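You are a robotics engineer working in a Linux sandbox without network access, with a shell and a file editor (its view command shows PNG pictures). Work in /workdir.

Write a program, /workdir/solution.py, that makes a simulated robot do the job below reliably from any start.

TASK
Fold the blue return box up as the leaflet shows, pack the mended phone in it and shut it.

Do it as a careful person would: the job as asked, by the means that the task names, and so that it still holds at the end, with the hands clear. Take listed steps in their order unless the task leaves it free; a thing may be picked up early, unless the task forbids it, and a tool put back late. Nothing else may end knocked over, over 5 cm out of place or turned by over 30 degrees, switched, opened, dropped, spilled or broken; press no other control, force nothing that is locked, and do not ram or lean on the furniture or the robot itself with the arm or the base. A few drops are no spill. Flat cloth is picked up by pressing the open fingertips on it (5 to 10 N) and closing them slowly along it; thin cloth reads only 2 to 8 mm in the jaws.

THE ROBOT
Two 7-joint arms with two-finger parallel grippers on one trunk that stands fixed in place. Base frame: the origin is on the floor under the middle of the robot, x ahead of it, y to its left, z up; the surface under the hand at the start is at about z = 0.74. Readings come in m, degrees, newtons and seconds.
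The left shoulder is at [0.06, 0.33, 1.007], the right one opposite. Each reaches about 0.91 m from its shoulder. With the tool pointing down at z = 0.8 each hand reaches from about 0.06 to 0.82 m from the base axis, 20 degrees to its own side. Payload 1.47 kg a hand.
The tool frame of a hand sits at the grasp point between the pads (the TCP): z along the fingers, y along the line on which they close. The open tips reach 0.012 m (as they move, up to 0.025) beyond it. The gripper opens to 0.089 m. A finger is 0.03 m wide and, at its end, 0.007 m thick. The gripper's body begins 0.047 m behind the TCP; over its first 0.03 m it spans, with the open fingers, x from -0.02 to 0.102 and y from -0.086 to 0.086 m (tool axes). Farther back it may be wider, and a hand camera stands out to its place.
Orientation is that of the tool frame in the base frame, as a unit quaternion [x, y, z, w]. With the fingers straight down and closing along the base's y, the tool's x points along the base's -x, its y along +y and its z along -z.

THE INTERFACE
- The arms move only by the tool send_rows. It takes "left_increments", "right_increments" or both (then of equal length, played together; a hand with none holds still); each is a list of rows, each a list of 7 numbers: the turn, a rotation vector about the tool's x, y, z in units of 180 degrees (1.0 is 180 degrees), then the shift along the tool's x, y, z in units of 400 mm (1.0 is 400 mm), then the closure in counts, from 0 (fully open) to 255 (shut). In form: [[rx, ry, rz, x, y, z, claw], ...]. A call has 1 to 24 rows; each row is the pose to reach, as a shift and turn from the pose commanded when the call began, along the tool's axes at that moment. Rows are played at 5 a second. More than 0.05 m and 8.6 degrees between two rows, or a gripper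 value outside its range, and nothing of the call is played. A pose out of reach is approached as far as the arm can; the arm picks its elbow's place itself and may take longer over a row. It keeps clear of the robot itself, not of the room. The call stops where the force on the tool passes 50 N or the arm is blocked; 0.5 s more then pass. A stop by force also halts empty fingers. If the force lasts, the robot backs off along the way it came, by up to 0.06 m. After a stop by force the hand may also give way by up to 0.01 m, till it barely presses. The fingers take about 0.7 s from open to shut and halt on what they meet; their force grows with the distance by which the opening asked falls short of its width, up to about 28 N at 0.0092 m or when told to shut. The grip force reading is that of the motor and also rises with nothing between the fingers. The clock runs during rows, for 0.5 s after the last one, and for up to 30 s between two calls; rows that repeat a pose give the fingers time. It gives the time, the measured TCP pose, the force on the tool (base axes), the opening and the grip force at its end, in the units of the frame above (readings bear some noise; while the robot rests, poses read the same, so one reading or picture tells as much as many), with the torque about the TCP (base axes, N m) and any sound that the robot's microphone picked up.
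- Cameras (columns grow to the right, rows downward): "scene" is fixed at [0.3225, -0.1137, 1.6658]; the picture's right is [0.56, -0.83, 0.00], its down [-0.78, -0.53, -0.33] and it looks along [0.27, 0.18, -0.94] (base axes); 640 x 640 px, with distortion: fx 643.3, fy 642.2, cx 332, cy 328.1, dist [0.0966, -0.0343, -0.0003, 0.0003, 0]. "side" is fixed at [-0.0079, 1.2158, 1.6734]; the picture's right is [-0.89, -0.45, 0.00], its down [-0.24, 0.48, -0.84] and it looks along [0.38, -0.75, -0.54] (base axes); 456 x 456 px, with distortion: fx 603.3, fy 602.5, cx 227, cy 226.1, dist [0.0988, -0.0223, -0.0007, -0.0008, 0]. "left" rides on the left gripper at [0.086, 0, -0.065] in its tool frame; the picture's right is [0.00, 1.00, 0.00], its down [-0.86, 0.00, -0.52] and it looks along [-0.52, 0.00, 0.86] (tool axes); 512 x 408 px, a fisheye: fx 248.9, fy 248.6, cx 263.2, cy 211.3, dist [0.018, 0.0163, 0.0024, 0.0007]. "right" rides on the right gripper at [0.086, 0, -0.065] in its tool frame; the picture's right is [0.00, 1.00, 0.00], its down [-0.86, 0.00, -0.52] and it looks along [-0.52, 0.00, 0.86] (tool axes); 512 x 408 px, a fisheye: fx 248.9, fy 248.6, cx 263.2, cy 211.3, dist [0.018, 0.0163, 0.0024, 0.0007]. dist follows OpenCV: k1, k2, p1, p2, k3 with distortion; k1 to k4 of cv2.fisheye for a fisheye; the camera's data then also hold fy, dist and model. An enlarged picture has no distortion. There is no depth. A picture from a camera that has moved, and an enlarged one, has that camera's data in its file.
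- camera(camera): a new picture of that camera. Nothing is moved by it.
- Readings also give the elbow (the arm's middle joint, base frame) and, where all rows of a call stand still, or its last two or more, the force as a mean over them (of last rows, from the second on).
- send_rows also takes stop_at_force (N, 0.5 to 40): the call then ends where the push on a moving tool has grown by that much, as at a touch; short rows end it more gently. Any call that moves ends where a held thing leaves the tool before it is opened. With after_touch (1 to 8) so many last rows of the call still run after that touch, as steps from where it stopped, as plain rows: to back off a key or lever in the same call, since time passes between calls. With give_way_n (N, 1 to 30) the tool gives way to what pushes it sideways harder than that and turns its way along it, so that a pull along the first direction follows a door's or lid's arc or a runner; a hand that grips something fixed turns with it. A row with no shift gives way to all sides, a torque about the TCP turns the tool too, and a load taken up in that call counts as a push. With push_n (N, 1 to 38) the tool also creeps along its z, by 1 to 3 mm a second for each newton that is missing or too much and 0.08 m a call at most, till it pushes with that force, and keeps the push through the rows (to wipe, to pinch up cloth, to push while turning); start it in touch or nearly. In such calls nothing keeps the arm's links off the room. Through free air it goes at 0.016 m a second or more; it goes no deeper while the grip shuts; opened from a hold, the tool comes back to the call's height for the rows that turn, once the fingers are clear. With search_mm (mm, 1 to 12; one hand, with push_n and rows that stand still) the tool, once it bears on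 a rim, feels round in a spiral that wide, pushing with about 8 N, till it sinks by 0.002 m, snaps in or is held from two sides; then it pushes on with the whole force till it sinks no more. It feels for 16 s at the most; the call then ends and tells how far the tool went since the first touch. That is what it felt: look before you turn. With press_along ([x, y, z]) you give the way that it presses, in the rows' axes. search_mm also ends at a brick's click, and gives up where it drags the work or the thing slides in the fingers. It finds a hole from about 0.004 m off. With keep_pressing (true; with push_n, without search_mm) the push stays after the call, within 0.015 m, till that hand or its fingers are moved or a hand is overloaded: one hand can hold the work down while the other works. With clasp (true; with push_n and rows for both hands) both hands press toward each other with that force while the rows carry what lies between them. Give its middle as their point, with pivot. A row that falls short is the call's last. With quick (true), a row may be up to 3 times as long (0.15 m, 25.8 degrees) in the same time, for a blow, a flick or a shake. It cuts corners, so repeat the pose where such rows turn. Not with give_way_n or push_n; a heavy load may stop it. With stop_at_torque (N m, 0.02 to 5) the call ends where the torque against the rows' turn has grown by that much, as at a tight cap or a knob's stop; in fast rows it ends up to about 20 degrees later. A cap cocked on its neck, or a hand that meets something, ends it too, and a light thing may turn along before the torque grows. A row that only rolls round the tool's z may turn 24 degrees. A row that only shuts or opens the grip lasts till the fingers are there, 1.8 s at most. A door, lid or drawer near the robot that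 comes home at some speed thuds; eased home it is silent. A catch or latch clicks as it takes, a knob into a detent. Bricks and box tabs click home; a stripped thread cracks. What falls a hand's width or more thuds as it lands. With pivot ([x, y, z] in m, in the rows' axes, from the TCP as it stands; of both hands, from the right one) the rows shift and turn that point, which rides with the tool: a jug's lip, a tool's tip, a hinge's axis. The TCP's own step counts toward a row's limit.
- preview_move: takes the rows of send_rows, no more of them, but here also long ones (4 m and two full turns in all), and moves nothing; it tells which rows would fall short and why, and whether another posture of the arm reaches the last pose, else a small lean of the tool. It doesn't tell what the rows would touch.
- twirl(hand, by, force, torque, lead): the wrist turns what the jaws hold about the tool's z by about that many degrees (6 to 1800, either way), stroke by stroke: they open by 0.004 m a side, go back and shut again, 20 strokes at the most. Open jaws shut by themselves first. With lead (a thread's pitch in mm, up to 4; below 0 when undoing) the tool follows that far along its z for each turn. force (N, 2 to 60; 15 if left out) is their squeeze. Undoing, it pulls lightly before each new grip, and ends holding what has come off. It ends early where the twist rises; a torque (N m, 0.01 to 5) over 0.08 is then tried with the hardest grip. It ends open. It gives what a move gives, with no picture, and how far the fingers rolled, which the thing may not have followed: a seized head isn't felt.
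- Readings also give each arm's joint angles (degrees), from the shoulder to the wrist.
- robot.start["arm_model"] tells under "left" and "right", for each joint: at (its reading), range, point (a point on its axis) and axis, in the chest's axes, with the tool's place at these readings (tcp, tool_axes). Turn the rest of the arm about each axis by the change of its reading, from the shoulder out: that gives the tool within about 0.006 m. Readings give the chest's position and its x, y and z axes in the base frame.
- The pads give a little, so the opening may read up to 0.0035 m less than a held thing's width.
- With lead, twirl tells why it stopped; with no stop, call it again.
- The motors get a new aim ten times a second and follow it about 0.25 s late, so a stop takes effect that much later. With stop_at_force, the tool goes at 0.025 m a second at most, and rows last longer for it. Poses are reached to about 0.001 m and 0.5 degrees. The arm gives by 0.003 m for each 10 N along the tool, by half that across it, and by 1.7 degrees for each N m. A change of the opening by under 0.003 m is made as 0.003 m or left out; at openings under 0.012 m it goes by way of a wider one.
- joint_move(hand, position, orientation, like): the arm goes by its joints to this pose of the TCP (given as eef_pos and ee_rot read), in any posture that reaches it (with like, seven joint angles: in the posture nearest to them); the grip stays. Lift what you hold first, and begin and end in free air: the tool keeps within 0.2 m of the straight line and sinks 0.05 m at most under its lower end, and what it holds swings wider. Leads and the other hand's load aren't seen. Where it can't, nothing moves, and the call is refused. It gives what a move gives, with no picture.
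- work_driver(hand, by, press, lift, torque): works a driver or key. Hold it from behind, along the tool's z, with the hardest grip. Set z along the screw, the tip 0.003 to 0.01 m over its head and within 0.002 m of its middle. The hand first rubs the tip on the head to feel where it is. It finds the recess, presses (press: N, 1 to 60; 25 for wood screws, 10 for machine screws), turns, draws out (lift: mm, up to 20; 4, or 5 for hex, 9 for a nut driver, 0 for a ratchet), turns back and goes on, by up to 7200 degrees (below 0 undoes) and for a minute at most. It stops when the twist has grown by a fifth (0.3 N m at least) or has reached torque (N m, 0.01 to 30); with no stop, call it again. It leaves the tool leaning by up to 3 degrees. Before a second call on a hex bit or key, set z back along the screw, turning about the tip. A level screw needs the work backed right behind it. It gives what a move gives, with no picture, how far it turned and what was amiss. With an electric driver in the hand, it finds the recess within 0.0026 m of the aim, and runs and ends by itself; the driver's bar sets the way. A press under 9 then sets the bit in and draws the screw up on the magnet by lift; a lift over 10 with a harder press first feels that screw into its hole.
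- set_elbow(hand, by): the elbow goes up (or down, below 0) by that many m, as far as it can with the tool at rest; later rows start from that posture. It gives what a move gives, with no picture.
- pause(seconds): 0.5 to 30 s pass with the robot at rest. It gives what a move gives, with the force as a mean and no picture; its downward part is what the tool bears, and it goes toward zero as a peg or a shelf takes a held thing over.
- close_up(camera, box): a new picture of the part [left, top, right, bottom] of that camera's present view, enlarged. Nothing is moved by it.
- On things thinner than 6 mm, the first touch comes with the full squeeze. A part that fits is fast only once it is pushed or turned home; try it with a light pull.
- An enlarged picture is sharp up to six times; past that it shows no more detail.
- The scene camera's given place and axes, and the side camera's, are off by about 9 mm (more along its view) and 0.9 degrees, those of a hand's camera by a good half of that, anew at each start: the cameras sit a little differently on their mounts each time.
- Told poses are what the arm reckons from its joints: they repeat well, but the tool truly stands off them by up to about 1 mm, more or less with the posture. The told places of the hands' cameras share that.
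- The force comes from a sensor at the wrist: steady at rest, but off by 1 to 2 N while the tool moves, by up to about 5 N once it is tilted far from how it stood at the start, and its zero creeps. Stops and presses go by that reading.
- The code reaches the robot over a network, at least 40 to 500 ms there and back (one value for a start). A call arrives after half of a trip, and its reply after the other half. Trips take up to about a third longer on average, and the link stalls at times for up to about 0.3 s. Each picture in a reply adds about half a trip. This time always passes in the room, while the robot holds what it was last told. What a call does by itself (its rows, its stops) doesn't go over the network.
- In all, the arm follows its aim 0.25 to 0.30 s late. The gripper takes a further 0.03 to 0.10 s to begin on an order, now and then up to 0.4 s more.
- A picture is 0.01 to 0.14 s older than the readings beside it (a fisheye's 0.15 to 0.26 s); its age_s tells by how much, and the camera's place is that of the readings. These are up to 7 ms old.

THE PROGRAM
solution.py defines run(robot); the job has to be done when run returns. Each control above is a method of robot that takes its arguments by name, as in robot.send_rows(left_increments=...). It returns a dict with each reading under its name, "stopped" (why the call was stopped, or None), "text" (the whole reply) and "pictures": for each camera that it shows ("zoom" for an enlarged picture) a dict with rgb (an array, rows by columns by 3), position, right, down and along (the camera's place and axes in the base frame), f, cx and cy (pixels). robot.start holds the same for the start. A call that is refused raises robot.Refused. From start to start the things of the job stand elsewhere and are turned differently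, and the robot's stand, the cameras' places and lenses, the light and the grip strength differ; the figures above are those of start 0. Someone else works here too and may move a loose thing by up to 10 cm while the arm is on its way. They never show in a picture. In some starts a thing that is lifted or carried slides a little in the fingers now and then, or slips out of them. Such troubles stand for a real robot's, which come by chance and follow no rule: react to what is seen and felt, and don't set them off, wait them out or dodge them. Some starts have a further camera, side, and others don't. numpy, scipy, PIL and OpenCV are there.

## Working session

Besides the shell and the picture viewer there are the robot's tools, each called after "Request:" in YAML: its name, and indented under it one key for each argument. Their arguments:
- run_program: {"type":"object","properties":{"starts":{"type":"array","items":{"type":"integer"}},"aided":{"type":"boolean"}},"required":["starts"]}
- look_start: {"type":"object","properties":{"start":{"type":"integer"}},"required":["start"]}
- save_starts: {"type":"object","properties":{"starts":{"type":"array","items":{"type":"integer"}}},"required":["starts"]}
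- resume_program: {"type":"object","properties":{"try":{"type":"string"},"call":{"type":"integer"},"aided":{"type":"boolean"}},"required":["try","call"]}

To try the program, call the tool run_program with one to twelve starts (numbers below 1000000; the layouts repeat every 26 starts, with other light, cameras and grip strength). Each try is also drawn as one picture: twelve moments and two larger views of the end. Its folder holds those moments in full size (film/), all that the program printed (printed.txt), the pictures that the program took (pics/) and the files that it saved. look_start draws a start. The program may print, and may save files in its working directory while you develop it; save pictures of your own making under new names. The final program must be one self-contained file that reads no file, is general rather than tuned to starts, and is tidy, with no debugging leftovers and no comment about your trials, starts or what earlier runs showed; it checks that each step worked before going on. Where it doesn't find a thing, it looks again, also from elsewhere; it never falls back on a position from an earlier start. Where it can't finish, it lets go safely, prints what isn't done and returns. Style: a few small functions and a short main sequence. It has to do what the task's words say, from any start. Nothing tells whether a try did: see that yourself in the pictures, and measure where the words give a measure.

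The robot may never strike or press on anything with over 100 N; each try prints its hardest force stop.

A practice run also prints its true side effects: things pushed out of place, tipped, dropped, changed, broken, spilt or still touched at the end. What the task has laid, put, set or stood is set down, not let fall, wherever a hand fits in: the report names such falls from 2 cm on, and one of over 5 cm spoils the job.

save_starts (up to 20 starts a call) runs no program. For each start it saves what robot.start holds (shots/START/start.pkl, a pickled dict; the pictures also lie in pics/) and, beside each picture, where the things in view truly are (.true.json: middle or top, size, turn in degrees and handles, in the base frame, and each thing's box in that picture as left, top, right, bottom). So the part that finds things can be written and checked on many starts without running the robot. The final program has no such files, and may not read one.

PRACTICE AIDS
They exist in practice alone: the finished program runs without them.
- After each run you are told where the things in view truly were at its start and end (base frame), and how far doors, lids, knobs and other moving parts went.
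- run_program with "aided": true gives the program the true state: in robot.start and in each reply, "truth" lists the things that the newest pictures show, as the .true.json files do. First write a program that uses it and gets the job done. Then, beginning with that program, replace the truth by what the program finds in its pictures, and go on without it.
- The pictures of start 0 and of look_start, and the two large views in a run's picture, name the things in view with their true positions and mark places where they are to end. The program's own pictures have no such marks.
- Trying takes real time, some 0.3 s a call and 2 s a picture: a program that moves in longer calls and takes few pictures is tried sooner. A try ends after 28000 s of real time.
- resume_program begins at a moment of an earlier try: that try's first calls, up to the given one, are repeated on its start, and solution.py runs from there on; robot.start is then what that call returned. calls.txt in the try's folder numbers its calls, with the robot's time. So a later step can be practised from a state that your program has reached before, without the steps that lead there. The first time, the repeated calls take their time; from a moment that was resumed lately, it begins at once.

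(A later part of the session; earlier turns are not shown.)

Request:
run_program:
  starts: [13]
  aided: true

```text
start 13: the program ran to its end; ended at 2 s after 5 calls; force stops 0; side effects: none; picture: runs/003_start13/film.png
truly, at the start (base frame, m): blue return box middle [0.531, 0.088, 0.741], turned -44.0 degrees; mended phone middle [0.633, -0.233, 0.748], turned 131.0 degrees; blue return box inside top [0.534, 0.091, 0.743], turned -44.0 degrees; blue return box left wall top middle [0.423, 0.191, 0.741], turned to 0.0 degrees (shut 90.0, open 0.0); blue return box left inner wall middle [0.403, 0.21, 0.741], turned to 0.0 degrees (shut 90.0, open 0.0); blue return box left outer wall middle [0.443, 0.173, 0.741], turned to 0.0 degrees (shut 90.0, open 0.0); blue return box left front ear middle [0.39, 0.113, 0.741], turned to -0.0 degrees (shut 90.0, open 0.0); blue return box left back ear middle [0.5, 0.228, 0.741], turned to 0.0 degrees (shut 90.0, open 0.0); blue return box left lid wing middle [0.567, 0.276, 0.741], turned to 0.0 degrees (shut 90.0, open 0.0); blue return box front wall middle [0.475, 0.03, 0.741], turned to 0.0 degrees (shut 90.0, open 0.0); blue return box back wall middle [0.587, 0.146, 0.741], turned to -0.0 degrees (shut 90.0, open 0.0); blue return box right front ear middle [0.562, -0.052, 0.741], turned to -0.0 degrees (shut 90.0, open 0.0); blue return box lid middle [0.641, 0.203, 0.741], turned to -0.0 degrees (shut 90.0, open 0.0); blue return box right outer wall middle [0.619, 0.003, 0.741], turned to 0.0 degrees (shut 90.0, open 0.0); blue return box right wall top middle [0.639, -0.016, 0.741], turned to 0.0 degrees (shut 90.0, open 0.0); blue return box right inner wall middle [0.658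, -0.035, 0.741], turned to 0.0 degrees (shut 90.0, open 0.0)
truly, at the end (base frame, m): blue return box middle [0.531, 0.088, 0.741], turned -44.0 degrees; mended phone middle [0.633, -0.233, 0.748], turned 131.0 degrees; blue return box inside top [0.534, 0.091, 0.743], turned -44.0 degrees; blue return box left wall top middle [0.423, 0.191, 0.741], turned to 0.0 degrees (shut 90.0, open 0.0); blue return box left inner wall middle [0.403, 0.21, 0.741], turned to 0.0 degrees (shut 90.0, open 0.0); blue return box left outer wall middle [0.443, 0.173, 0.741], turned to 0.0 degrees (shut 90.0, open 0.0); blue return box left front ear middle [0.39, 0.113, 0.741], turned to -0.0 degrees (shut 90.0, open 0.0); blue return box left back ear middle [0.5, 0.228, 0.741], turned to 0.0 degrees (shut 90.0, open 0.0); blue return box left lid wing middle [0.567, 0.276, 0.741], turned to 0.0 degrees (shut 90.0, open 0.0); blue return box front wall middle [0.475, 0.03, 0.741], turned to 0.0 degrees (shut 90.0, open 0.0); blue return box back wall middle [0.587, 0.146, 0.741], turned to -0.0 degrees (shut 90.0, open 0.0); blue return box right front ear middle [0.562, -0.052, 0.741], turned to -0.0 degrees (shut 90.0, open 0.0); blue return box lid middle [0.641, 0.203, 0.741], turned to -0.0 degrees (shut 90.0, open 0.0); blue return box right outer wall middle [0.619, 0.003, 0.741], turned to 0.0 degrees (shut 90.0, open 0.0); blue return box right wall top middle [0.639, -0.016, 0.741], turned to 0.0 degrees (shut 90.0, open 0.0); blue return box right inner wall middle [0.658, -0.035, 0.741], turned to 0.0 degrees (shut 90.0, open 0.0)
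truly, parts that move: blue return box left wall top turns from 90 (shut) to 0 (open) degrees: 0 at the start, 0 to 0 on the way, 0 at the end; blue return box left inner wall turns from 90 (shut) to 0 (open) degrees: 0 at the start, 0 to 0 on the way, 0 at the end; blue return box left outer wall turns from 90 (shut) to 0 (open) degrees: 0 at the start, 0 to 0 on the way, 0 at the end; blue return box left front ear turns from 90 (shut) to 0 (open) degrees: -0 at the start, -0 to -0 on the way, -0 at the end; blue return box left back ear turns from 90 (shut) to 0 (open) degrees: 0 at the start, 0 to 0 on the way, 0 at the end; blue return box left lid wing turns from 90 (shut) to 0 (open) degrees: 0 at the start, 0 to 0 on the way, 0 at the end; blue return box front wall turns from 90 (shut) to 0 (open) degrees: 0 at the start, 0 to 0 on the way, 0 at the end; blue return box back wall turns from 90 (shut) to 0 (open) degrees: -0 at the start, -0 to -0 on the way, -0 at the end
, 0.72, 0.0], 'pivot': [0.46, 0.156, 0.741], 'now': 0.0, 'shut_open': [90.0, 0.0]}
{'name': 'blue return box left front ear', 'centre': [0.39, 0.113, 0.741], 'handles': [[0.378, 0.13, 0.741]], 'moves': 'turns', 'axis': [0.69, 0.72, 0.0], 'pivot': [0.406, 0.095, 0.741], 'now': -0.0, 'shut_open': [90.0, 0.0]}
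{'name': 'blue return box left back ear', 'centre': [0.5, 0.228, 0.741], 'handles': [[0.482, 0.238, 0.741]], 'moves': 'turns', 'axis': [0.69, 0.72, 0.0], 'pivot': [0.519, 0.212, 0.741], 'now': 0.0, 'shut_open': [90.0, 0.0]}
{'name': 'blue return box left lid wing', 'centre': [0.567, 0.276, 0.741], 'handles': [[0.566, 0.295, 0.741]], 'moves': 'turns', 'axis': [0.69, 0.72, 0.0], 'pivot': [0.577, 0.262, 0.741], 'now': 0.0, 'shut_open': [90.0, 0.0]}
{'name': 'blue return box front wall', 'centre': [0.475, 0.03, 0.741], 'moves': 'turns', 'axis': [-0.72, 0.69, 0.0], 'pivot': [0.492, 0.047, 0.741], 'now': 0.0, 'shut_open': [90.0, 0.0]}
{'name': 'blue return box back wall', 'centre': [0.587, 0.146, 0.741], 'moves': 'turns', 'axis': [0.72, -0.69, 0.0], 'pivot': [0.57, 0.128, 0.741], 'now': -0.0, 'shut_open': [90.0, 0.0]}
{'name': 'blue return box right front ear', 'centre': [0.562, -0.052, 0.741], 'handles': [[0.579, -0.063, 0.741]], 'moves': 'turns', 'axis': [-0.69, -0.72, 0.0], 'pivot': [0.543, -0.037, 0.741], 'now': -0.0, 'shut_open': [90.0, 0.0]}
{'name': 'blue return box lid', 'centre': [0.641, 0.203, 0.741], 'moves': 'turns', 'axis': [0.72, -0.69, 0.0], 'pivot': [0.603, 0.163, 0.741], 'now': -0.0, 'shut_open': [90.0, 0.0]}
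{'name': 'blue return box right outer wall', 'centre': [0.619, 0.003, 0.741], 'moves': 'turns', 'axis': [-0.69, -0.72, 0.0], 'pivot': [0.602, 0.02, 0.741], 'now': 0.0, 'shut_open': [90.0, 0.0]}
{'name': 'blue return box right wall top', 'centre': [0.639, -0.016, 0.741], 'moves': 'turns', 'axis': [-0.69, -0.72, 0.0], 'pivot': [0.636, -0.014, 0.741], 'now': 0.0, 'shut_open': [90.0, 0.0]}
{'name': 'blue return box right inner wall', 'centre': [0.658, -0.035, 0.741], 'handles': [[0.67, -0.046, 0.741]], 'moves': 'turns', 'axis': [-0.69, -0.72, 0.0], 'pivot': [0.641, -0.018, 0.741], 'now': 0.0, 'shut_open': [90.0, 0.0]}
2.71 times; it has an f, cx and cy of its own
{'position': array([ 0.3583, -0.1752,  1.7013]), 'right': array([ 0.6827, -0.7307,  0.    ]), 'down': array([-0.6894, -0.6442, -0.3311]), 'along': array([ 0.2419,  0.2261, -0.9436]), 'f': 1767.0, 'cx': -179.3, 'cy': 741.0, 'age_s': 0.031}
taken
['Refused', '_answer', '_n', 'start']
```

```bash
cd /workdir; ls -R runs/003_start13; cat runs/003_start13/calls.txt; head -c 3000 runs/003_start13/printed.txt
```

```text
runs/003_start13:
calls.txt
film
film.png
pics
printed.txt
solution.py

runs/003_start13/film:
00_0s.png
01_0s.png
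02_0s.png
03_0s.png
04_0s.png
05_0s.png
06_2s.png
07_2s.png
08_2s.png
09_2s.png
10_2s.png
11_2s.png

runs/003_start13/pics:
000_left.json
000_left.png
000_right.json
000_right.png
000_scene.json
000_scene.png
000_side.json
000_side.png
001_zoom.json
001_zoom.png
002_zoom.json
002_zoom.png
003_zoom.json
003_zoom.png
004_zoom.json
004_zoom.png
005_left.json
005_left.png
1 0.2 s close_up
2 0.7 s close_up
3 1.2 s close_up
4 1.6 s close_up
5 2.1 s camera
dict_keys(['stopped', 'text', 'time', 'left_eef_pos', 'left_ee_rot', 'left_ft_force', 'left_torque', 'left_gripper_width', 'left_finger_force', 'left_joint angles', 'left_elbow', 'right_eef_pos', 'right_ee_rot', 'right_ft_force', 'right_torque', 'right_gripper_width', 'right_finger_force', 'right_joint angles', 'right_elbow', 'chest position', 'chest axes', 'truth', 'pictures', 'arm_model'])
{'name': 'blue return box', 'centre': [0.531, 0.088, 0.741], 'size': [0.196, 0.113, 0.003], 'yaw': -44.0, 'tilt': 0, 'foot_top_z': [0.74, 0.743]}
{'name': 'mended phone', 'centre': [0.633, -0.233, 0.748], 'size': [0.05, 0.118, 0.017], 'yaw': 131.0, 'tilt': 0, 'foot_top_z': [0.74, 0.757]}
{'name': 'blue return box inside', 'top': [0.534, 0.091, 0.743], 'size': [0.152, 0.086], 'yaw': -44.0}
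{'name': 'blue return box left wall top', 'centre': [0.423, 0.191, 0.741], 'moves': 'turns', 'axis': [0.69, 0.72, 0.0], 'pivot': [0.425, 0.189, 0.741], 'now': 0.0, 'shut_open': [90.0, 0.0]}
{'name': 'blue return box left inner wall', 'centre': [0.403, 0.21, 0.741], 'handles': [[0.392, 0.221, 0.741]], 'moves': 'turns', 'axis': [0.69, 0.72, 0.0], 'pivot': [0.42, 0.194, 0.741], 'now': 0.0, 'shut_open': [90.0, 0.0]}
{'name': 'blue return box left outer wall', 'centre': [0.443, 0.173, 0.741], 'moves': 'turns', 'axis': [0.69, 0.72, 0.0], 'pivot': [0.46, 0.156, 0.741], 'now': 0.0, 'shut_open': [90.0, 0.0]}
{'name': 'blue return box left front ear', 'centre': [0.39, 0.113, 0.741], 'handles': [[0.378, 0.13, 0.741]], 'moves': 'turns', 'axis': [0.69, 0.72, 0.0], 'pivot': [0.406, 0.095, 0.741], 'now': -0.0, 'shut_open': [90.0, 0.0]}
{'name': 'blue return box left back ear', 'centre': [0.5, 0.228, 0.741], 'handles': [[0.482, 0.238, 0.741]], 'moves': 'turns', 'axis': [0.69, 0.72, 0.0], 'pivot': [0.519, 0.212, 0.741], 'now': 0.0, 'shut_open': [90.0, 0.0]}
{'name': 'blue return box left lid wing', 'centre': [0.567, 0.276, 0.741], 'handles': [[0.566, 0.295, 0.741]], 'moves': 'turns', 'axis': [0.69, 0.72, 0.0], 'pivot': [0.577, 0.262, 0.741], 'now': 0.0, 'shut_open': [90.0, 0.0]}
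{'name': 'blue return box front wall', 'centre': [0.475, 0.03, 0.741], 'moves': 'turns', 'axis': [-0.72, 0.69, 0.0], 'pivot': [0.492, 0.047, 0.741], 'now': 0.0, 'shut_open': [90.0, 0.0]}
{'name': 'blue return box back wall', 'centre': [0.587, 0.146, 0.741], 'moves': 'turns', 'axis': [0.72, -0.69, 0.0], 'pivot': [0.57, 0.128, 0.741], 'now': -0.0, 'shut_open': [90.0, 0.0]}
{'name': 'blue return box right front ear', 'centre': [0.562, -0.052, 0.741], 'handles': [[0.579, -0.063, 0.741]], 'moves': 'turns', 'axis': [-0.69, -0.72, 0.0], 'pivot': [0.543, -0.037, 0.741], 'now': -0.0, 'shut_open': [90.0, 0.0]}
{'name': 'blue return box lid', 'centre': [0.641, 0.203, 0.741], 'moves': 'turns', 'axis': [0.72, -0.69, 0.0], 'pivot': [0.603, 0.163, 0.741], 'now': -0.0, 'shut_open': [90.0, 0.0]}
{'name': 'blue return box right outer wall', 'centre': [0.619, 0.003, 0.741], 'moves': 'turns', 'axis': [-0.69, -0.72, 0.0], 'pivot': [0.602
```

View /workdir/runs/003_start13/pics/001_zoom.png

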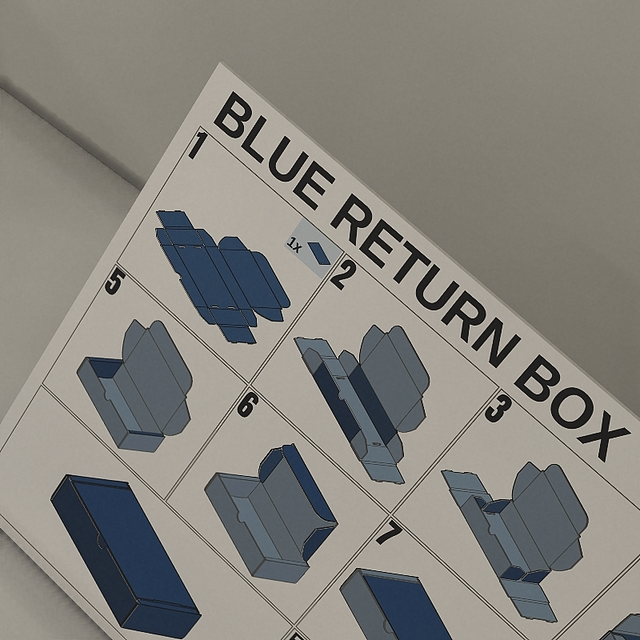

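View /workdir/runs/003_start13/pics/002_zoom.png

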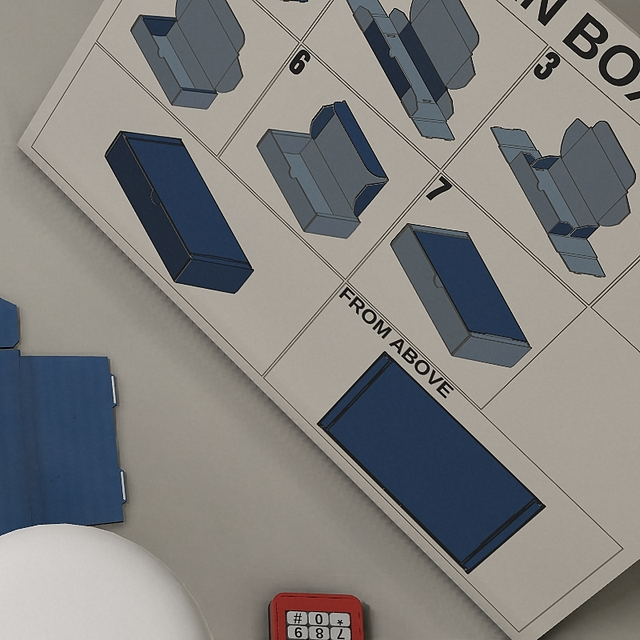

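View /workdir/runs/003_start13/film.png

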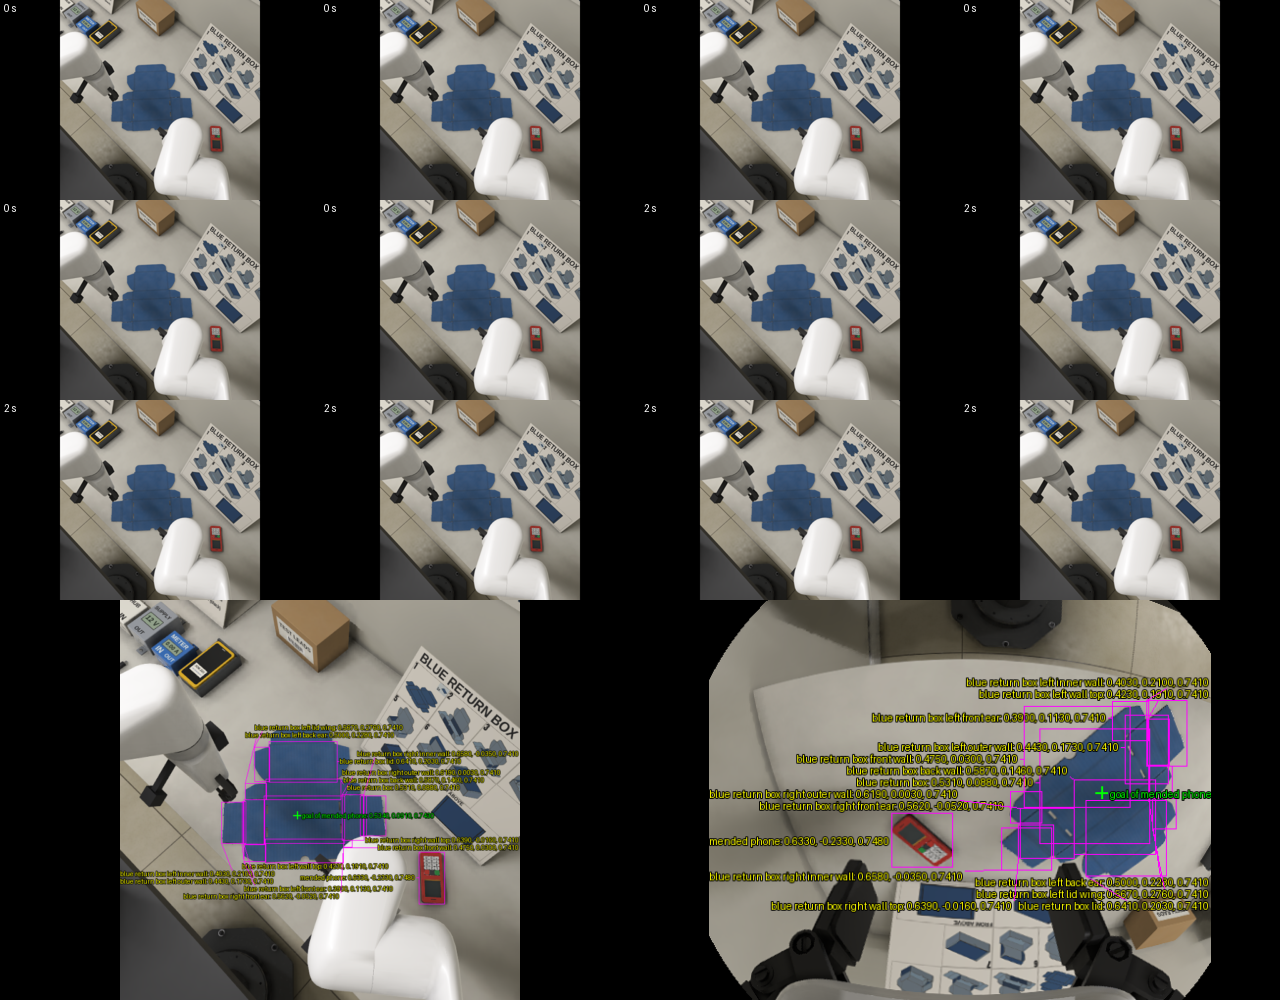

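```bash
cd /workdir; cat > dev/geo.py <<'E'
import json,glob,pickle,numpy as np,collections
acc=collections.defaultdict(list)
for i in range(26):
    T={}
    for f in glob.glob(f'/workdir/shots/{i}/pics/*.true.json'):
        for t in json.load(open(f))['things']: T[t['name']]=t
    b=T['blue return box']; a=np.radians(b['yaw']); R=np.array([[np.cos(a),np.sin(a)],[-np.sin(a),np.cos(a)]])
    c=np.array(b['centre'][:2])
    for n,t in T.items():
        if 'pivot' in t:
            acc[n].append(np.r_[R@(np.array(t['centre'][:2])-c),R@(np.array(t['pivot'][:2])-c),R@np.array(t['axis'][:2])/1000, R@(np.array(t['handles'][0][:2])-c) if 'handles' in t else [0,0]])
        if 'top' in t: acc[n].append(np.r_[R@(np.array(t['top'][:2])-c)])
np.set_printoptions(suppress=True,precision=1,linewidth=200)
for n in sorted(acc): print(f'{n[16:]:20s}',len(acc[n]),np.mean(acc[n],0)*1000)
E
python3 dev/geo.py
cat > dev/cam.py <<'E'
import numpy as np, cv2, json
def project(pic, P):
    P=np.asarray(P,float); d=P-np.asarray(pic['position'])
    X=d@np.asarray(pic['right']);Y=d@np.asarray(pic['down']);Z=d@np.asarray(pic['along'])
    f=pic['f'];fy=pic.get('fy',f);k=pic.get('dist')
    if pic.get('model')=='fisheye':
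        r=np.hypot(X,Y);t=np.arctan2(r,Z);t2=t*t
        s=t*(1+t2*(k[0]+t2*(k[1]+t2*(k[2]+t2*k[3]))))/np.maximum(r,1e-9);x=X*s;y=Y*s
    else:
        x=X/Z;y=Y/Z
        if k is not None:
            r2=x*x+y*y;s=1+r2*(k[0]+r2*(k[1]+r2*k[4]))
            x,y=x*s+2*k[2]*x*y+k[3]*(r2+2*x*x),y*s+k[2]*(r2+2*y*y)+2*k[3]*x*y
    return np.stack([f*x+pic['cx'],fy*y+pic['cy']],-1)
def load(path):
    p=json.load(open(path.replace('.png','.json')));p['rgb']=cv2.imread(path)[...,::-1];return p
def ortho(pic,c,yaw,xr,yr,res,z=0.743):
    xs=np.arange(xr[0],xr[1],res);ys=np.arange(yr[1],yr[0],-res)
    X,Y=np.meshgrid(xs,ys);a=np.radians(yaw)
    P=np.stack([c[0]+X*np.cos(a)-Y*np.sin(a),c[1]+X*np.sin(a)+Y*np.cos(a),np.full_like(X,z)],-1)
    uv=project(pic,P).astype(np.float32)
    return cv2.remap(np.ascontiguousarray(pic['rgb']),uv[...,0],uv[...,1],cv2.INTER_CUBIC)
E
cat > solution.py <<'E'
import numpy as np
from scipy.spatial.transform import Rotation as Rot
def run(robot):
    # scene close-ups of the blank in tiles, and the grippers
    for b in ([90,310,250,470],[230,310,390,470],[90,180,250,340],[230,180,390,340]):
        robot.close_up(camera='scene',box=b)
    robot.close_up(camera='scene',box=[90,170,390,470])
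    robot.close_up(camera='side',box=[0,0,456,456])
E
```

```text
back wall            26 [-0.1 80.9 -0.  56.6  1.   0.   0.   0. ]
front wall           24 [  0.  -80.2   0.1 -56.3  -1.   -0.    0.    0. ]
inside               26 [-0.   4.1]
left back ear        25 [-119.3   79.2  -95.    81.3   -0.     1.  -139.4   75.2]
left front ear       23 [-119.3  -79.3  -94.7  -81.2   -0.     1.  -139.3  -75.4]
left inner wall      23 [-176.7   -0.1 -153.2    0.1   -0.     1.  -192.4   -0.1]
left lid wing        22 [-104.3  161.2  -87.1  157.8   -0.     1.  -118.1  173.9]
left outer wall      26 [-122.4    0.1  -98.3    0.    -0.     1.     0.     0. ]
left wall top        24 [-149.8   -0.1 -146.2    0.    -0.     1.     0.     0. ]
lid                  20 [  0.1 159.5  -0.  104.7   1.    0.    0.    0. ]
right back ear       22 [119.2  79.5  94.8  81.5   0.   -1.  139.3  75.5]
right front ear      17 [119.4 -79.1  94.9 -81.2   0.   -1.  139.4 -75.1]
right inner wall     14 [176.8   0.1 153.    0.2   0.   -1.  192.4   0.3]
right lid wing       17 [103.8 161.6  86.7 158.1   0.   -1.  117.6 174.2]
right outer wall     23 [122.5   0.3  98.4   0.3   0.   -1.    0.    0. ]
right wall top       16 [149.8   0.1 146.2   0.1  -0.   -1.    0.    0. ]
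tuck flap            15 [ -0.1 234.8  -0.4 214.3   1.    0.   -0.3 247.4]
```

Request:
run_program:
  starts: [6]

```text
start 6: the program ran to its end; ended at 1 s after 6 calls; force stops 0; side effects: none; picture: runs/004_start6/film.png
truly, at the start (base frame, m): blue return box middle [0.458, 0.104, 0.741], turned -96.0 degrees; mended phone middle [0.56, -0.242, 0.748], turned 41.0 degrees; blue return box inside top [0.462, 0.104, 0.743], turned -96.0 degrees; blue return box left inner wall middle [0.475, 0.28, 0.741], turned to 0.0 degrees (shut 90.0, open 0.0); blue return box left wall top middle [0.473, 0.253, 0.741], turned to 0.0 degrees (shut 90.0, open 0.0); blue return box left outer wall middle [0.47, 0.226, 0.741], turned to 0.0 degrees (shut 90.0, open 0.0); blue return box left back ear middle [0.548, 0.215, 0.741], turned to 0.0 degrees (shut 90.0, open 0.0); blue return box right inner wall middle [0.44, -0.072, 0.741], turned to 0.0 degrees (shut 90.0, open 0.0); blue return box left front ear middle [0.391, 0.231, 0.741], turned to -0.0 degrees (shut 90.0, open 0.0); blue return box left lid wing middle [0.629, 0.192, 0.741], turned to 0.0 degrees (shut 90.0, open 0.0); blue return box right wall top middle [0.443, -0.045, 0.741], turned to 0.0 degrees (shut 90.0, open 0.0); blue return box right outer wall middle [0.445, -0.018, 0.741], turned to 0.0 degrees (shut 90.0, open 0.0); blue return box back wall middle [0.538, 0.096, 0.741], turned to -0.0 degrees (shut 90.0, open 0.0); blue return box right front ear middle [0.367, -0.007, 0.741], turned to -0.0 degrees (shut 90.0, open 0.0); blue return box right back ear middle [0.525, -0.022, 0.741], turned to 0.0 degrees (shut 90.0, open 0.0); blue return box front wall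 middle [0.378, 0.112, 0.741], turned to 0.0 degrees (shut 90.0, open 0.0)
truly, at the end (base frame, m): blue return box middle [0.458, 0.104, 0.741], turned -96.0 degrees; mended phone middle [0.56, -0.242, 0.748], turned 41.0 degrees; blue return box inside top [0.462, 0.104, 0.743], turned -96.0 degrees; blue return box left inner wall middle [0.475, 0.28, 0.741], turned to 0.0 degrees (shut 90.0, open 0.0); blue return box left wall top middle [0.473, 0.253, 0.741], turned to 0.0 degrees (shut 90.0, open 0.0); blue return box left outer wall middle [0.47, 0.226, 0.741], turned to 0.0 degrees (shut 90.0, open 0.0); blue return box left back ear middle [0.548, 0.215, 0.741], turned to 0.0 degrees (shut 90.0, open 0.0); blue return box right inner wall middle [0.44, -0.072, 0.741], turned to 0.0 degrees (shut 90.0, open 0.0); blue return box left front ear middle [0.391, 0.231, 0.741], turned to -0.0 degrees (shut 90.0, open 0.0); blue return box left lid wing middle [0.629, 0.192, 0.741], turned to 0.0 degrees (shut 90.0, open 0.0); blue return box right wall top middle [0.443, -0.045, 0.741], turned to 0.0 degrees (shut 90.0, open 0.0); blue return box right outer wall middle [0.445, -0.018, 0.741], turned to 0.0 degrees (shut 90.0, open 0.0); blue return box back wall middle [0.538, 0.096, 0.741], turned to -0.0 degrees (shut 90.0, open 0.0); blue return box right front ear middle [0.367, -0.007, 0.741], turned to -0.0 degrees (shut 90.0, open 0.0); blue return box right back ear middle [0.525, -0.022, 0.741], turned to 0.0 degrees (shut 90.0, open 0.0); blue return box front wall middle [0.378, 0.112, 0.741], turned to 0.0 degrees (shut 90.0, open 0.0)
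truly, parts that move: blue return box left inner wall turns from 90 (shut) to 0 (open) degrees: 0 at the start, 0 to 0 on the way, 0 at the end; blue return box left wall top turns from 90 (shut) to 0 (open) degrees: 0 at the start, 0 to 0 on the way, 0 at the end; blue return box left outer wall turns from 90 (shut) to 0 (open) degrees: 0 at the start, 0 to 0 on the way, 0 at the end; blue return box left back ear turns from 90 (shut) to 0 (open) degrees: 0 at the start, 0 to 0 on the way, 0 at the end; blue return box right inner wall turns from 90 (shut) to 0 (open) degrees: 0 at the start, 0 to 0 on the way, 0 at the end; blue return box left front ear turns from 90 (shut) to 0 (open) degrees: -0 at the start, -0 to -0 on the way, -0 at the end; blue return box left lid wing turns from 90 (shut) to 0 (open) degrees: 0 at the start, 0 to 0 on the way, 0 at the end; blue return box right wall top turns from 90 (shut) to 0 (open) degrees: 0 at the start, 0 to 0 on the way, 0 at the end
```

```bash
cd /workdir; cat > dev/o1.py <<'E'
import sys; sys.path.insert(0,'dev')
from cam import *
acc=None
outs=[]
for i in range(1,5):
    p=load(f'runs/004_start6/pics/00{i}_zoom.png')
    o=ortho(p,(0.458,0.104),-96,(-.23,.23),(-.13,.28),0.0003)
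    outs.append(o)
o=np.zeros_like(outs[0])
for q in outs:
    m=cv2.erode((q.min(2)>0).astype(np.uint8),np.ones((5,5)))>0
    o[m]=q[m]
o=np.clip(o*1.3,0,255).astype(np.uint8)
cv2.imwrite('dev/ortho.png',o[...,::-1])
E
python3 dev/o1.py
```

```text
(no output)
```

View /workdir/dev/ortho.png

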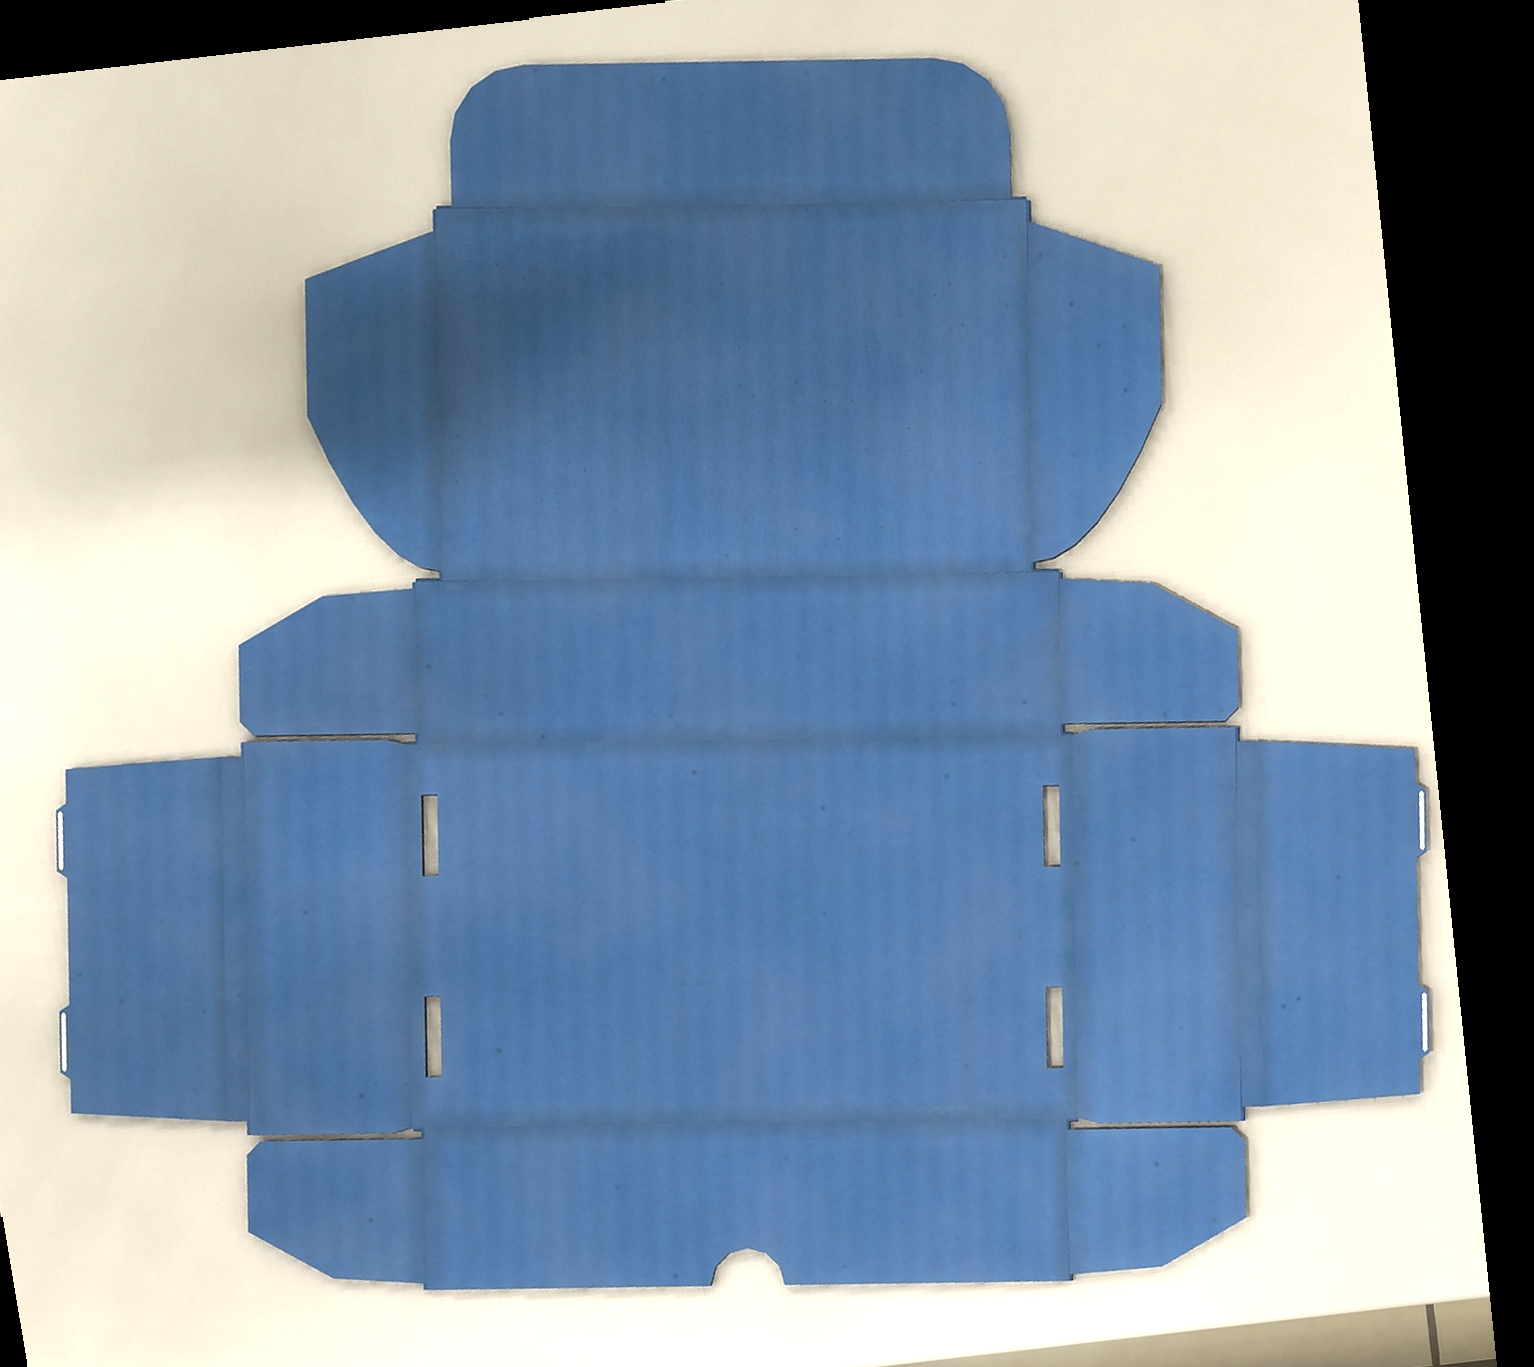

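```bash
cd /workdir; cat > dev/lib.py <<'E'
import numpy as np, cv2, pickle, time
from scipy.spatial.transform import Rotation as Rot
np.set_printoptions(suppress=True,precision=4,linewidth=160)
HANDS=('left','right')
UP=np.array([0,0,1.])
def unit(v):
    v=np.asarray(v,float); return v/np.linalg.norm(v)
def frame(z,x):
    z=unit(z); x=np.asarray(x,float); x=unit(x-z*(x@z)); return np.column_stack([x,np.cross(z,x),z])
def rot(axis,deg): return Rot.from_rotvec(unit(axis)*np.radians(deg)).as_matrix()
def claw_of(w): return float(np.clip(255*(1-w/0.0888),0,255))
class Rig:
    def __init__(s,robot):
        s.robot=robot; s.read=robot.start; s.truth={}; s.cmd={}; s.claw={}
        s.note(robot.start)
        for h in HANDS:
            s.sync(h); s.claw[h]=claw_of(s.read[h+'_gripper_width'])
            if s.claw[h]>245: s.claw[h]=255
    def note(s,r):
        if 'left_eef_pos' in r: s.read=r
        for t in r.get('truth',[]) or []: s.truth[t['name'].replace('blue return box ','')]=t
        return r
    def pose(s,h): return np.array(s.read[h+'_eef_pos']),Rot.from_quat(s.read[h+'_ee_rot']).as_matrix()
    def force(s,h): return np.array(s.read[h+'_ft_force'])
    def sync(s,h): s.cmd[h]=s.pose(h)
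    def dense(s,h,way,step,turn):
        out=[]; p0,R0=s.cmd[h]; c0=s.claw[h]
        for w in way:
            p,R=np.asarray(w[0],float),w[1]; c=w[2] if len(w)>2 else c0
            rv=Rot.from_matrix(R0.T@R).as_rotvec()
            n=max(1,int(np.ceil(max(np.linalg.norm(p-p0)/step,np.degrees(np.linalg.norm(rv))/turn))))
            for k in range(1,n+1): out.append((p0+(p-p0)*k/n,R0@Rot.from_rotvec(rv*k/n).as_matrix(),c0+(c-c0)*k/n))
            p0,R0,c0=p,R,c
        return out
    def rows(s,h,seq):
        p0,R0=s.cmd[h]
        return [[*(Rot.from_matrix(R0.T@R).as_rotvec()/np.pi).tolist(),*(R0.T@(p-p0)/0.4).tolist(),float(c)] for p,R,c in seq]
    def go(s,step=0.04,turn=8,opts={},**ways):
        seqs={h:s.dense(h,w,step,turn) for h,w in ways.items()}
        n=max(map(len,seqs.values()))
        for h in seqs: seqs[h]+=[seqs[h][-1]]*(n-len(seqs[h]))
        for i in range(0,n,24):
            r=s.note(s.robot.send_rows(**{h+'_increments':s.rows(h,q[i:i+24]) for h,q in seqs.items()},**opts))
            for h,q in seqs.items():
                p,R,c=q[i:i+24][-1]; s.cmd[h]=(p,R); s.claw[h]=c
            if r['stopped']:
                print('  stopped:',r['stopped'])
                for h in seqs: s.sync(h)
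                return r
        return r
    def show(s,tag=''):
        r=s.read
        print(tag,'t=%.0f'%r['time'],*[f"{h[0]} p={np.array(r[h+'_eef_pos'])} e={np.round((np.array(r[h+'_eef_pos'])-s.cmd[h][0])*1000,1)} F={np.round(r[h+'_ft_force'],1)} w={r[h+'_gripper_width']}" for h in HANDS])
    def angles(s,tag=''):
        print(tag,' '.join(f"{''.join(w[0] for w in k.split())}={t['now']:.0f}" for k,t in sorted(s.truth.items()) if 'now' in t))
    def cam(s,c): return s.note(s.robot.camera(camera=c))['pictures'][c]
    def zoom(s,c,box): return s.note(s.robot.close_up(camera=c,box=[int(v) for v in box]))['pictures']['zoom']
def project(pic, P):
    P=np.asarray(P,float); d=P-np.asarray(pic['position'])
    X=d@np.asarray(pic['right']);Y=d@np.asarray(pic['down']);Z=d@np.asarray(pic['along'])
    f=pic['f'];fy=pic.get('fy',f);k=pic.get('dist')
    if pic.get('model')=='fisheye':
        r=np.hypot(X,Y);t=np.arctan2(r,Z);t2=t*t
        s=t*(1+t2*(k[0]+t2*(k[1]+t2*(k[2]+t2*k[3]))))/np.maximum(r,1e-9);x=X*s;y=Y*s
    else:
        x=X/Z;y=Y/Z
        if k is not None:
            r2=x*x+y*y;s=1+r2*(k[0]+r2*(k[1]+r2*k[4]))
            x,y=x*s+2*k[2]*x*y+k[3]*(r2+2*x*x),y*s+k[2]*(r2+2*y*y)+2*k[3]*x*y
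    return np.stack([f*x+pic['cx'],fy*y+pic['cy']],-1)
E
cat > dev/e1.py <<'E'
def run(robot):
    g=Rig(robot)
    D=frame([0,0,-1],[-1,0,0])
    t=time.time()
    r=g.go(right=[([0.45,-0.2,0.90],D,255)],left=[([0.45,0.2,0.95],D,0)])
    print(r['text'],r.keys(),list(r.get('pictures',{})),time.time()-t)
    # hold right hand's fingers under scene camera, flat
    R=frame([0,1,0],[0,0,1])
    g.go(right=[([0.45,-0.05,1.05],R,255)],left=[([0.45,0.3,1.0],D,0)])
    g.show()
    p=g.cam('scene'); u,v=project(p,g.pose('right')[0]+[0,-0.05,0])
    g.zoom('scene',[u-130,v-130,u+130,v+130])
    u,v=project(p,g.pose('right')[0])
    g.zoom('scene',[u-53,v-53,u+53,v+53])
    g.go(right=[([0.45,-0.05,1.05],R,0)])
    u,v=project(p,g.pose('right')[0]+[0,-0.05,0])
    g.zoom('scene',[u-130,v-130,u+130,v+130])
    R=frame([0,1,0],[-1,0,0])
    g.go(right=[([0.45,-0.05,1.05],R,255)])
    g.zoom('scene',[u-130,v-130,u+130,v+130])
    g.go(right=[([0.45,-0.2,0.90],D,255)])
    for w in (0,0.02,0.04,0.06,0.0888):
        g.go(right=[([0.42,-0.2,0.78],D,claw_of(w))]); g.show('before')
        r=g.go(step=0.002,right=[([0.42,-0.2,0.74],D)],opts=dict(stop_at_force=2)); g.show('touch')
        if w==0: print(r['text'])
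        g.go(right=[([0.42,-0.2,0.78],D)])
    print(time.time()-t)
E
cat dev/lib.py dev/e1.py > solution.py
```

```text
(no output)
```

Request:
run_program:
  starts: [6]
  aided: true

```text
start 6: the program ran to its end; ended at 40 s after 25 calls; force stops 0; side effects: pressed on wallx- with the arm or base; picture: runs/005_start6/film.png
truly, at the start (base frame, m): blue return box middle [0.458, 0.104, 0.741], turned -96.0 degrees; mended phone middle [0.56, -0.242, 0.748], turned 41.0 degrees; blue return box inside top [0.462, 0.104, 0.743], turned -96.0 degrees; blue return box left inner wall middle [0.475, 0.28, 0.741], turned to 0.0 degrees (shut 90.0, open 0.0); blue return box left wall top middle [0.473, 0.253, 0.741], turned to 0.0 degrees (shut 90.0, open 0.0); blue return box left outer wall middle [0.47, 0.226, 0.741], turned to 0.0 degrees (shut 90.0, open 0.0); blue return box left back ear middle [0.548, 0.215, 0.741], turned to 0.0 degrees (shut 90.0, open 0.0); blue return box right inner wall middle [0.44, -0.072, 0.741], turned to 0.0 degrees (shut 90.0, open 0.0); blue return box left front ear middle [0.391, 0.231, 0.741], turned to -0.0 degrees (shut 90.0, open 0.0); blue return box left lid wing middle [0.629, 0.192, 0.741], turned to 0.0 degrees (shut 90.0, open 0.0); blue return box right wall top middle [0.443, -0.045, 0.741], turned to 0.0 degrees (shut 90.0, open 0.0); blue return box right outer wall middle [0.445, -0.018, 0.741], turned to 0.0 degrees (shut 90.0, open 0.0); blue return box back wall middle [0.538, 0.096, 0.741], turned to -0.0 degrees (shut 90.0, open 0.0); blue return box right front ear middle [0.367, -0.007, 0.741], turned to -0.0 degrees (shut 90.0, open 0.0); blue return box right back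 ear middle [0.525, -0.022, 0.741], turned to 0.0 degrees (shut 90.0, open 0.0); blue return box front wall middle [0.378, 0.112, 0.741], turned to 0.0 degrees (shut 90.0, open 0.0)
truly, at the end (base frame, m): blue return box middle [0.458, 0.104, 0.741], turned -96.0 degrees; mended phone middle [0.56, -0.242, 0.748], turned 41.0 degrees; blue return box inside top [0.462, 0.104, 0.743], turned -96.0 degrees; blue return box right inner wall middle [0.44, -0.072, 0.741], turned to 0.0 degrees (shut 90.0, open 0.0); blue return box right wall top middle [0.443, -0.045, 0.741], turned to 0.0 degrees (shut 90.0, open 0.0); blue return box right outer wall middle [0.445, -0.018, 0.741], turned to 0.0 degrees (shut 90.0, open 0.0); blue return box right front ear middle [0.367, -0.007, 0.741], turned to -0.0 degrees (shut 90.0, open 0.0); blue return box right back ear middle [0.525, -0.022, 0.741], turned to 0.0 degrees (shut 90.0, open 0.0); blue return box left inner wall middle [0.475, 0.28, 0.741], turned to 0.0 degrees (shut 90.0, open 0.0); blue return box left wall top middle [0.473, 0.253, 0.741], turned to 0.0 degrees (shut 90.0, open 0.0); blue return box right lid wing middle [0.608, -0.015, 0.741], turned to 0.0 degrees (shut 90.0, open 0.0); blue return box left outer wall middle [0.47, 0.226, 0.741], turned to 0.0 degrees (shut 90.0, open 0.0); blue return box left front ear middle [0.391, 0.231, 0.741], turned to -0.0 degrees (shut 90.0, open 0.0); blue return box left back ear middle [0.548, 0.215, 0.741], turned to 0.0 degrees (shut 90.0, open 0.0); blue return box front wall middle [0.378, 0.112, 0.741], turned to 0.0 degrees (shut 90.0, open 0.0); blue return box back wall middle [0.538, 0.096, 0.741], turned to -0.0 degrees (shut 90.0, open 0.0)
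truly, parts that move: blue return box left inner wall turns from 90 (shut) to 0 (open) degrees: 0 at the start, 0 to 0 on the way, 0 at the end; blue return box left wall top turns from 90 (shut) to 0 (open) degrees: 0 at the start, 0 to 0 on the way, 0 at the end; blue return box left outer wall turns from 90 (shut) to 0 (open) degrees: 0 at the start, 0 to 0 on the way, 0 at the end; blue return box left back ear turns from 90 (shut) to 0 (open) degrees: 0 at the start, 0 to 0 on the way, 0 at the end; blue return box right inner wall turns from 90 (shut) to 0 (open) degrees: 0 at the start, 0 to 0 on the way, 0 at the end; blue return box left front ear turns from 90 (shut) to 0 (open) degrees: -0 at the start, -0 to -0 on the way, -0 at the end; blue return box left lid wing turns from 90 (shut) to 0 (open) degrees: 0 at the start, 0 to 0 on the way, 0 at the end; blue return box right wall top turns from 90 (shut) to 0 (open) degrees: 0 at the start, 0 to 0 on the way, 0 at the end
pper_width: 0.0
right_finger_force: 21.9
right_joint angles: [66.2, 11.6, -43.8, 146.7, 18.5, 26.0, -173.7]
right_elbow: [0.1321, -0.257, 1.2857]
right joints allow a turn about the tool's z of: [360.0, 0.0]
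chest position: [-0.0, -0.0001, 1.007]
chest axes: [[1.0, 0.0, 0.0], [0.0, 1.0, 0.0], [0.0, 0.0, 1.0]]
hardest press of base, trunk or arm so far: 159 N
stops so far: 1
stopped in row 10 (right hand): the force on the tool changed by as much as was asked; the commanded pose now lies on the row's line, as far along as the tool got
before t=21 l p=[0.4493 0.2968 1.0002] e=[-0.7 -3.2  0.2] F=[0.1 0.5 0. ] w=0.0887 r p=[ 0.4198 -0.2002  0.7792] e=[-0.2 -0.2 -0.8] F=[ 0.3 -0.3  0. ] w=0.0201
  stopped: stopped in row 10 (right hand): the force on the tool changed by as much as was asked; the commanded pose now lies on the row's line, as far along as the tool got
touch t=23 l p=[0.4493 0.2968 1.0002] e=[-0.7 -3.2  0.2] F=[-0.1  0.5  0.2] w=0.0887 r p=[ 0.4203 -0.2003  0.7654] e=[0. 0. 0.] F=[0.  0.  0.2] w=0.0201
before t=25 l p=[0.4493 0.2968 1.0002] e=[-0.7 -3.2  0.2] F=[0.1 0.2 0.2] w=0.0887 r p=[ 0.42   -0.2001  0.7795] e=[ 0.  -0.1 -0.5] F=[ 0.  -0.1 -0.3] w=0.04
  stopped: stopped in row 11 (right hand): the force on the tool changed by as much as was asked; the commanded pose now lies on the row's line, as far along as the tool got
touch t=28 l p=[0.4493 0.2968 1.0002] e=[-0.7 -3.2  0.2] F=[-0.3  0.3  0.3] w=0.0887 r p=[ 0.4199 -0.2001  0.7642] e=[0. 0. 0.] F=[0.  0.  0.2] w=0.04
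before t=30 l p=[0.4493 0.2968 1.0002] e=[-0.7 -3.2  0.2] F=[-0.3  0.2  0.3] w=0.0887 r p=[ 0.4198 -0.2     0.7795] e=[-0.2  0.  -0.5] F=[ 0.3 -0.1 -0.1] w=0.0601
  stopped: stopped in row 12 (right hand): the force on the tool changed by as much as was asked; the commanded pose now lies on the row's line, as far along as the tool got
touch t=33 l p=[0.4493 0.2968 1.0002] e=[-0.7 -3.2  0.2] F=[0.1 0.2 0.3] w=0.0887 r p=[ 0.4198 -0.1999  0.7611] e=[0. 0. 0.] F=[ 0.2 -0.3  0.3] w=0.0601
before t=35 l p=[0.4494 0.2968 1.0002] e=[-0.6 -3.2  0.2] F=[0.  0.1 0.1] w=0.0887 r p=[ 0.4199 -0.1998  0.7796] e=[-0.1  0.2 -0.4] F=[0.1 0.2 0. ] w=0.0887
  stopped: stopped in row 16 (right hand): the force on the tool changed by as much as was asked; the commanded pose now lies on the row's line, as far along as the tool got
touch t=39 l p=[0.4493 0.2968 1.0002] e=[-0.7 -3.2  0.2] F=[0.2 0.3 0.1] w=0.0887 r p=[ 0.4201 -0.1997  0.7522] e=[0. 0. 0.] F=[0.4 0.3 0.5] w=0.0887
25.333274126052856
```

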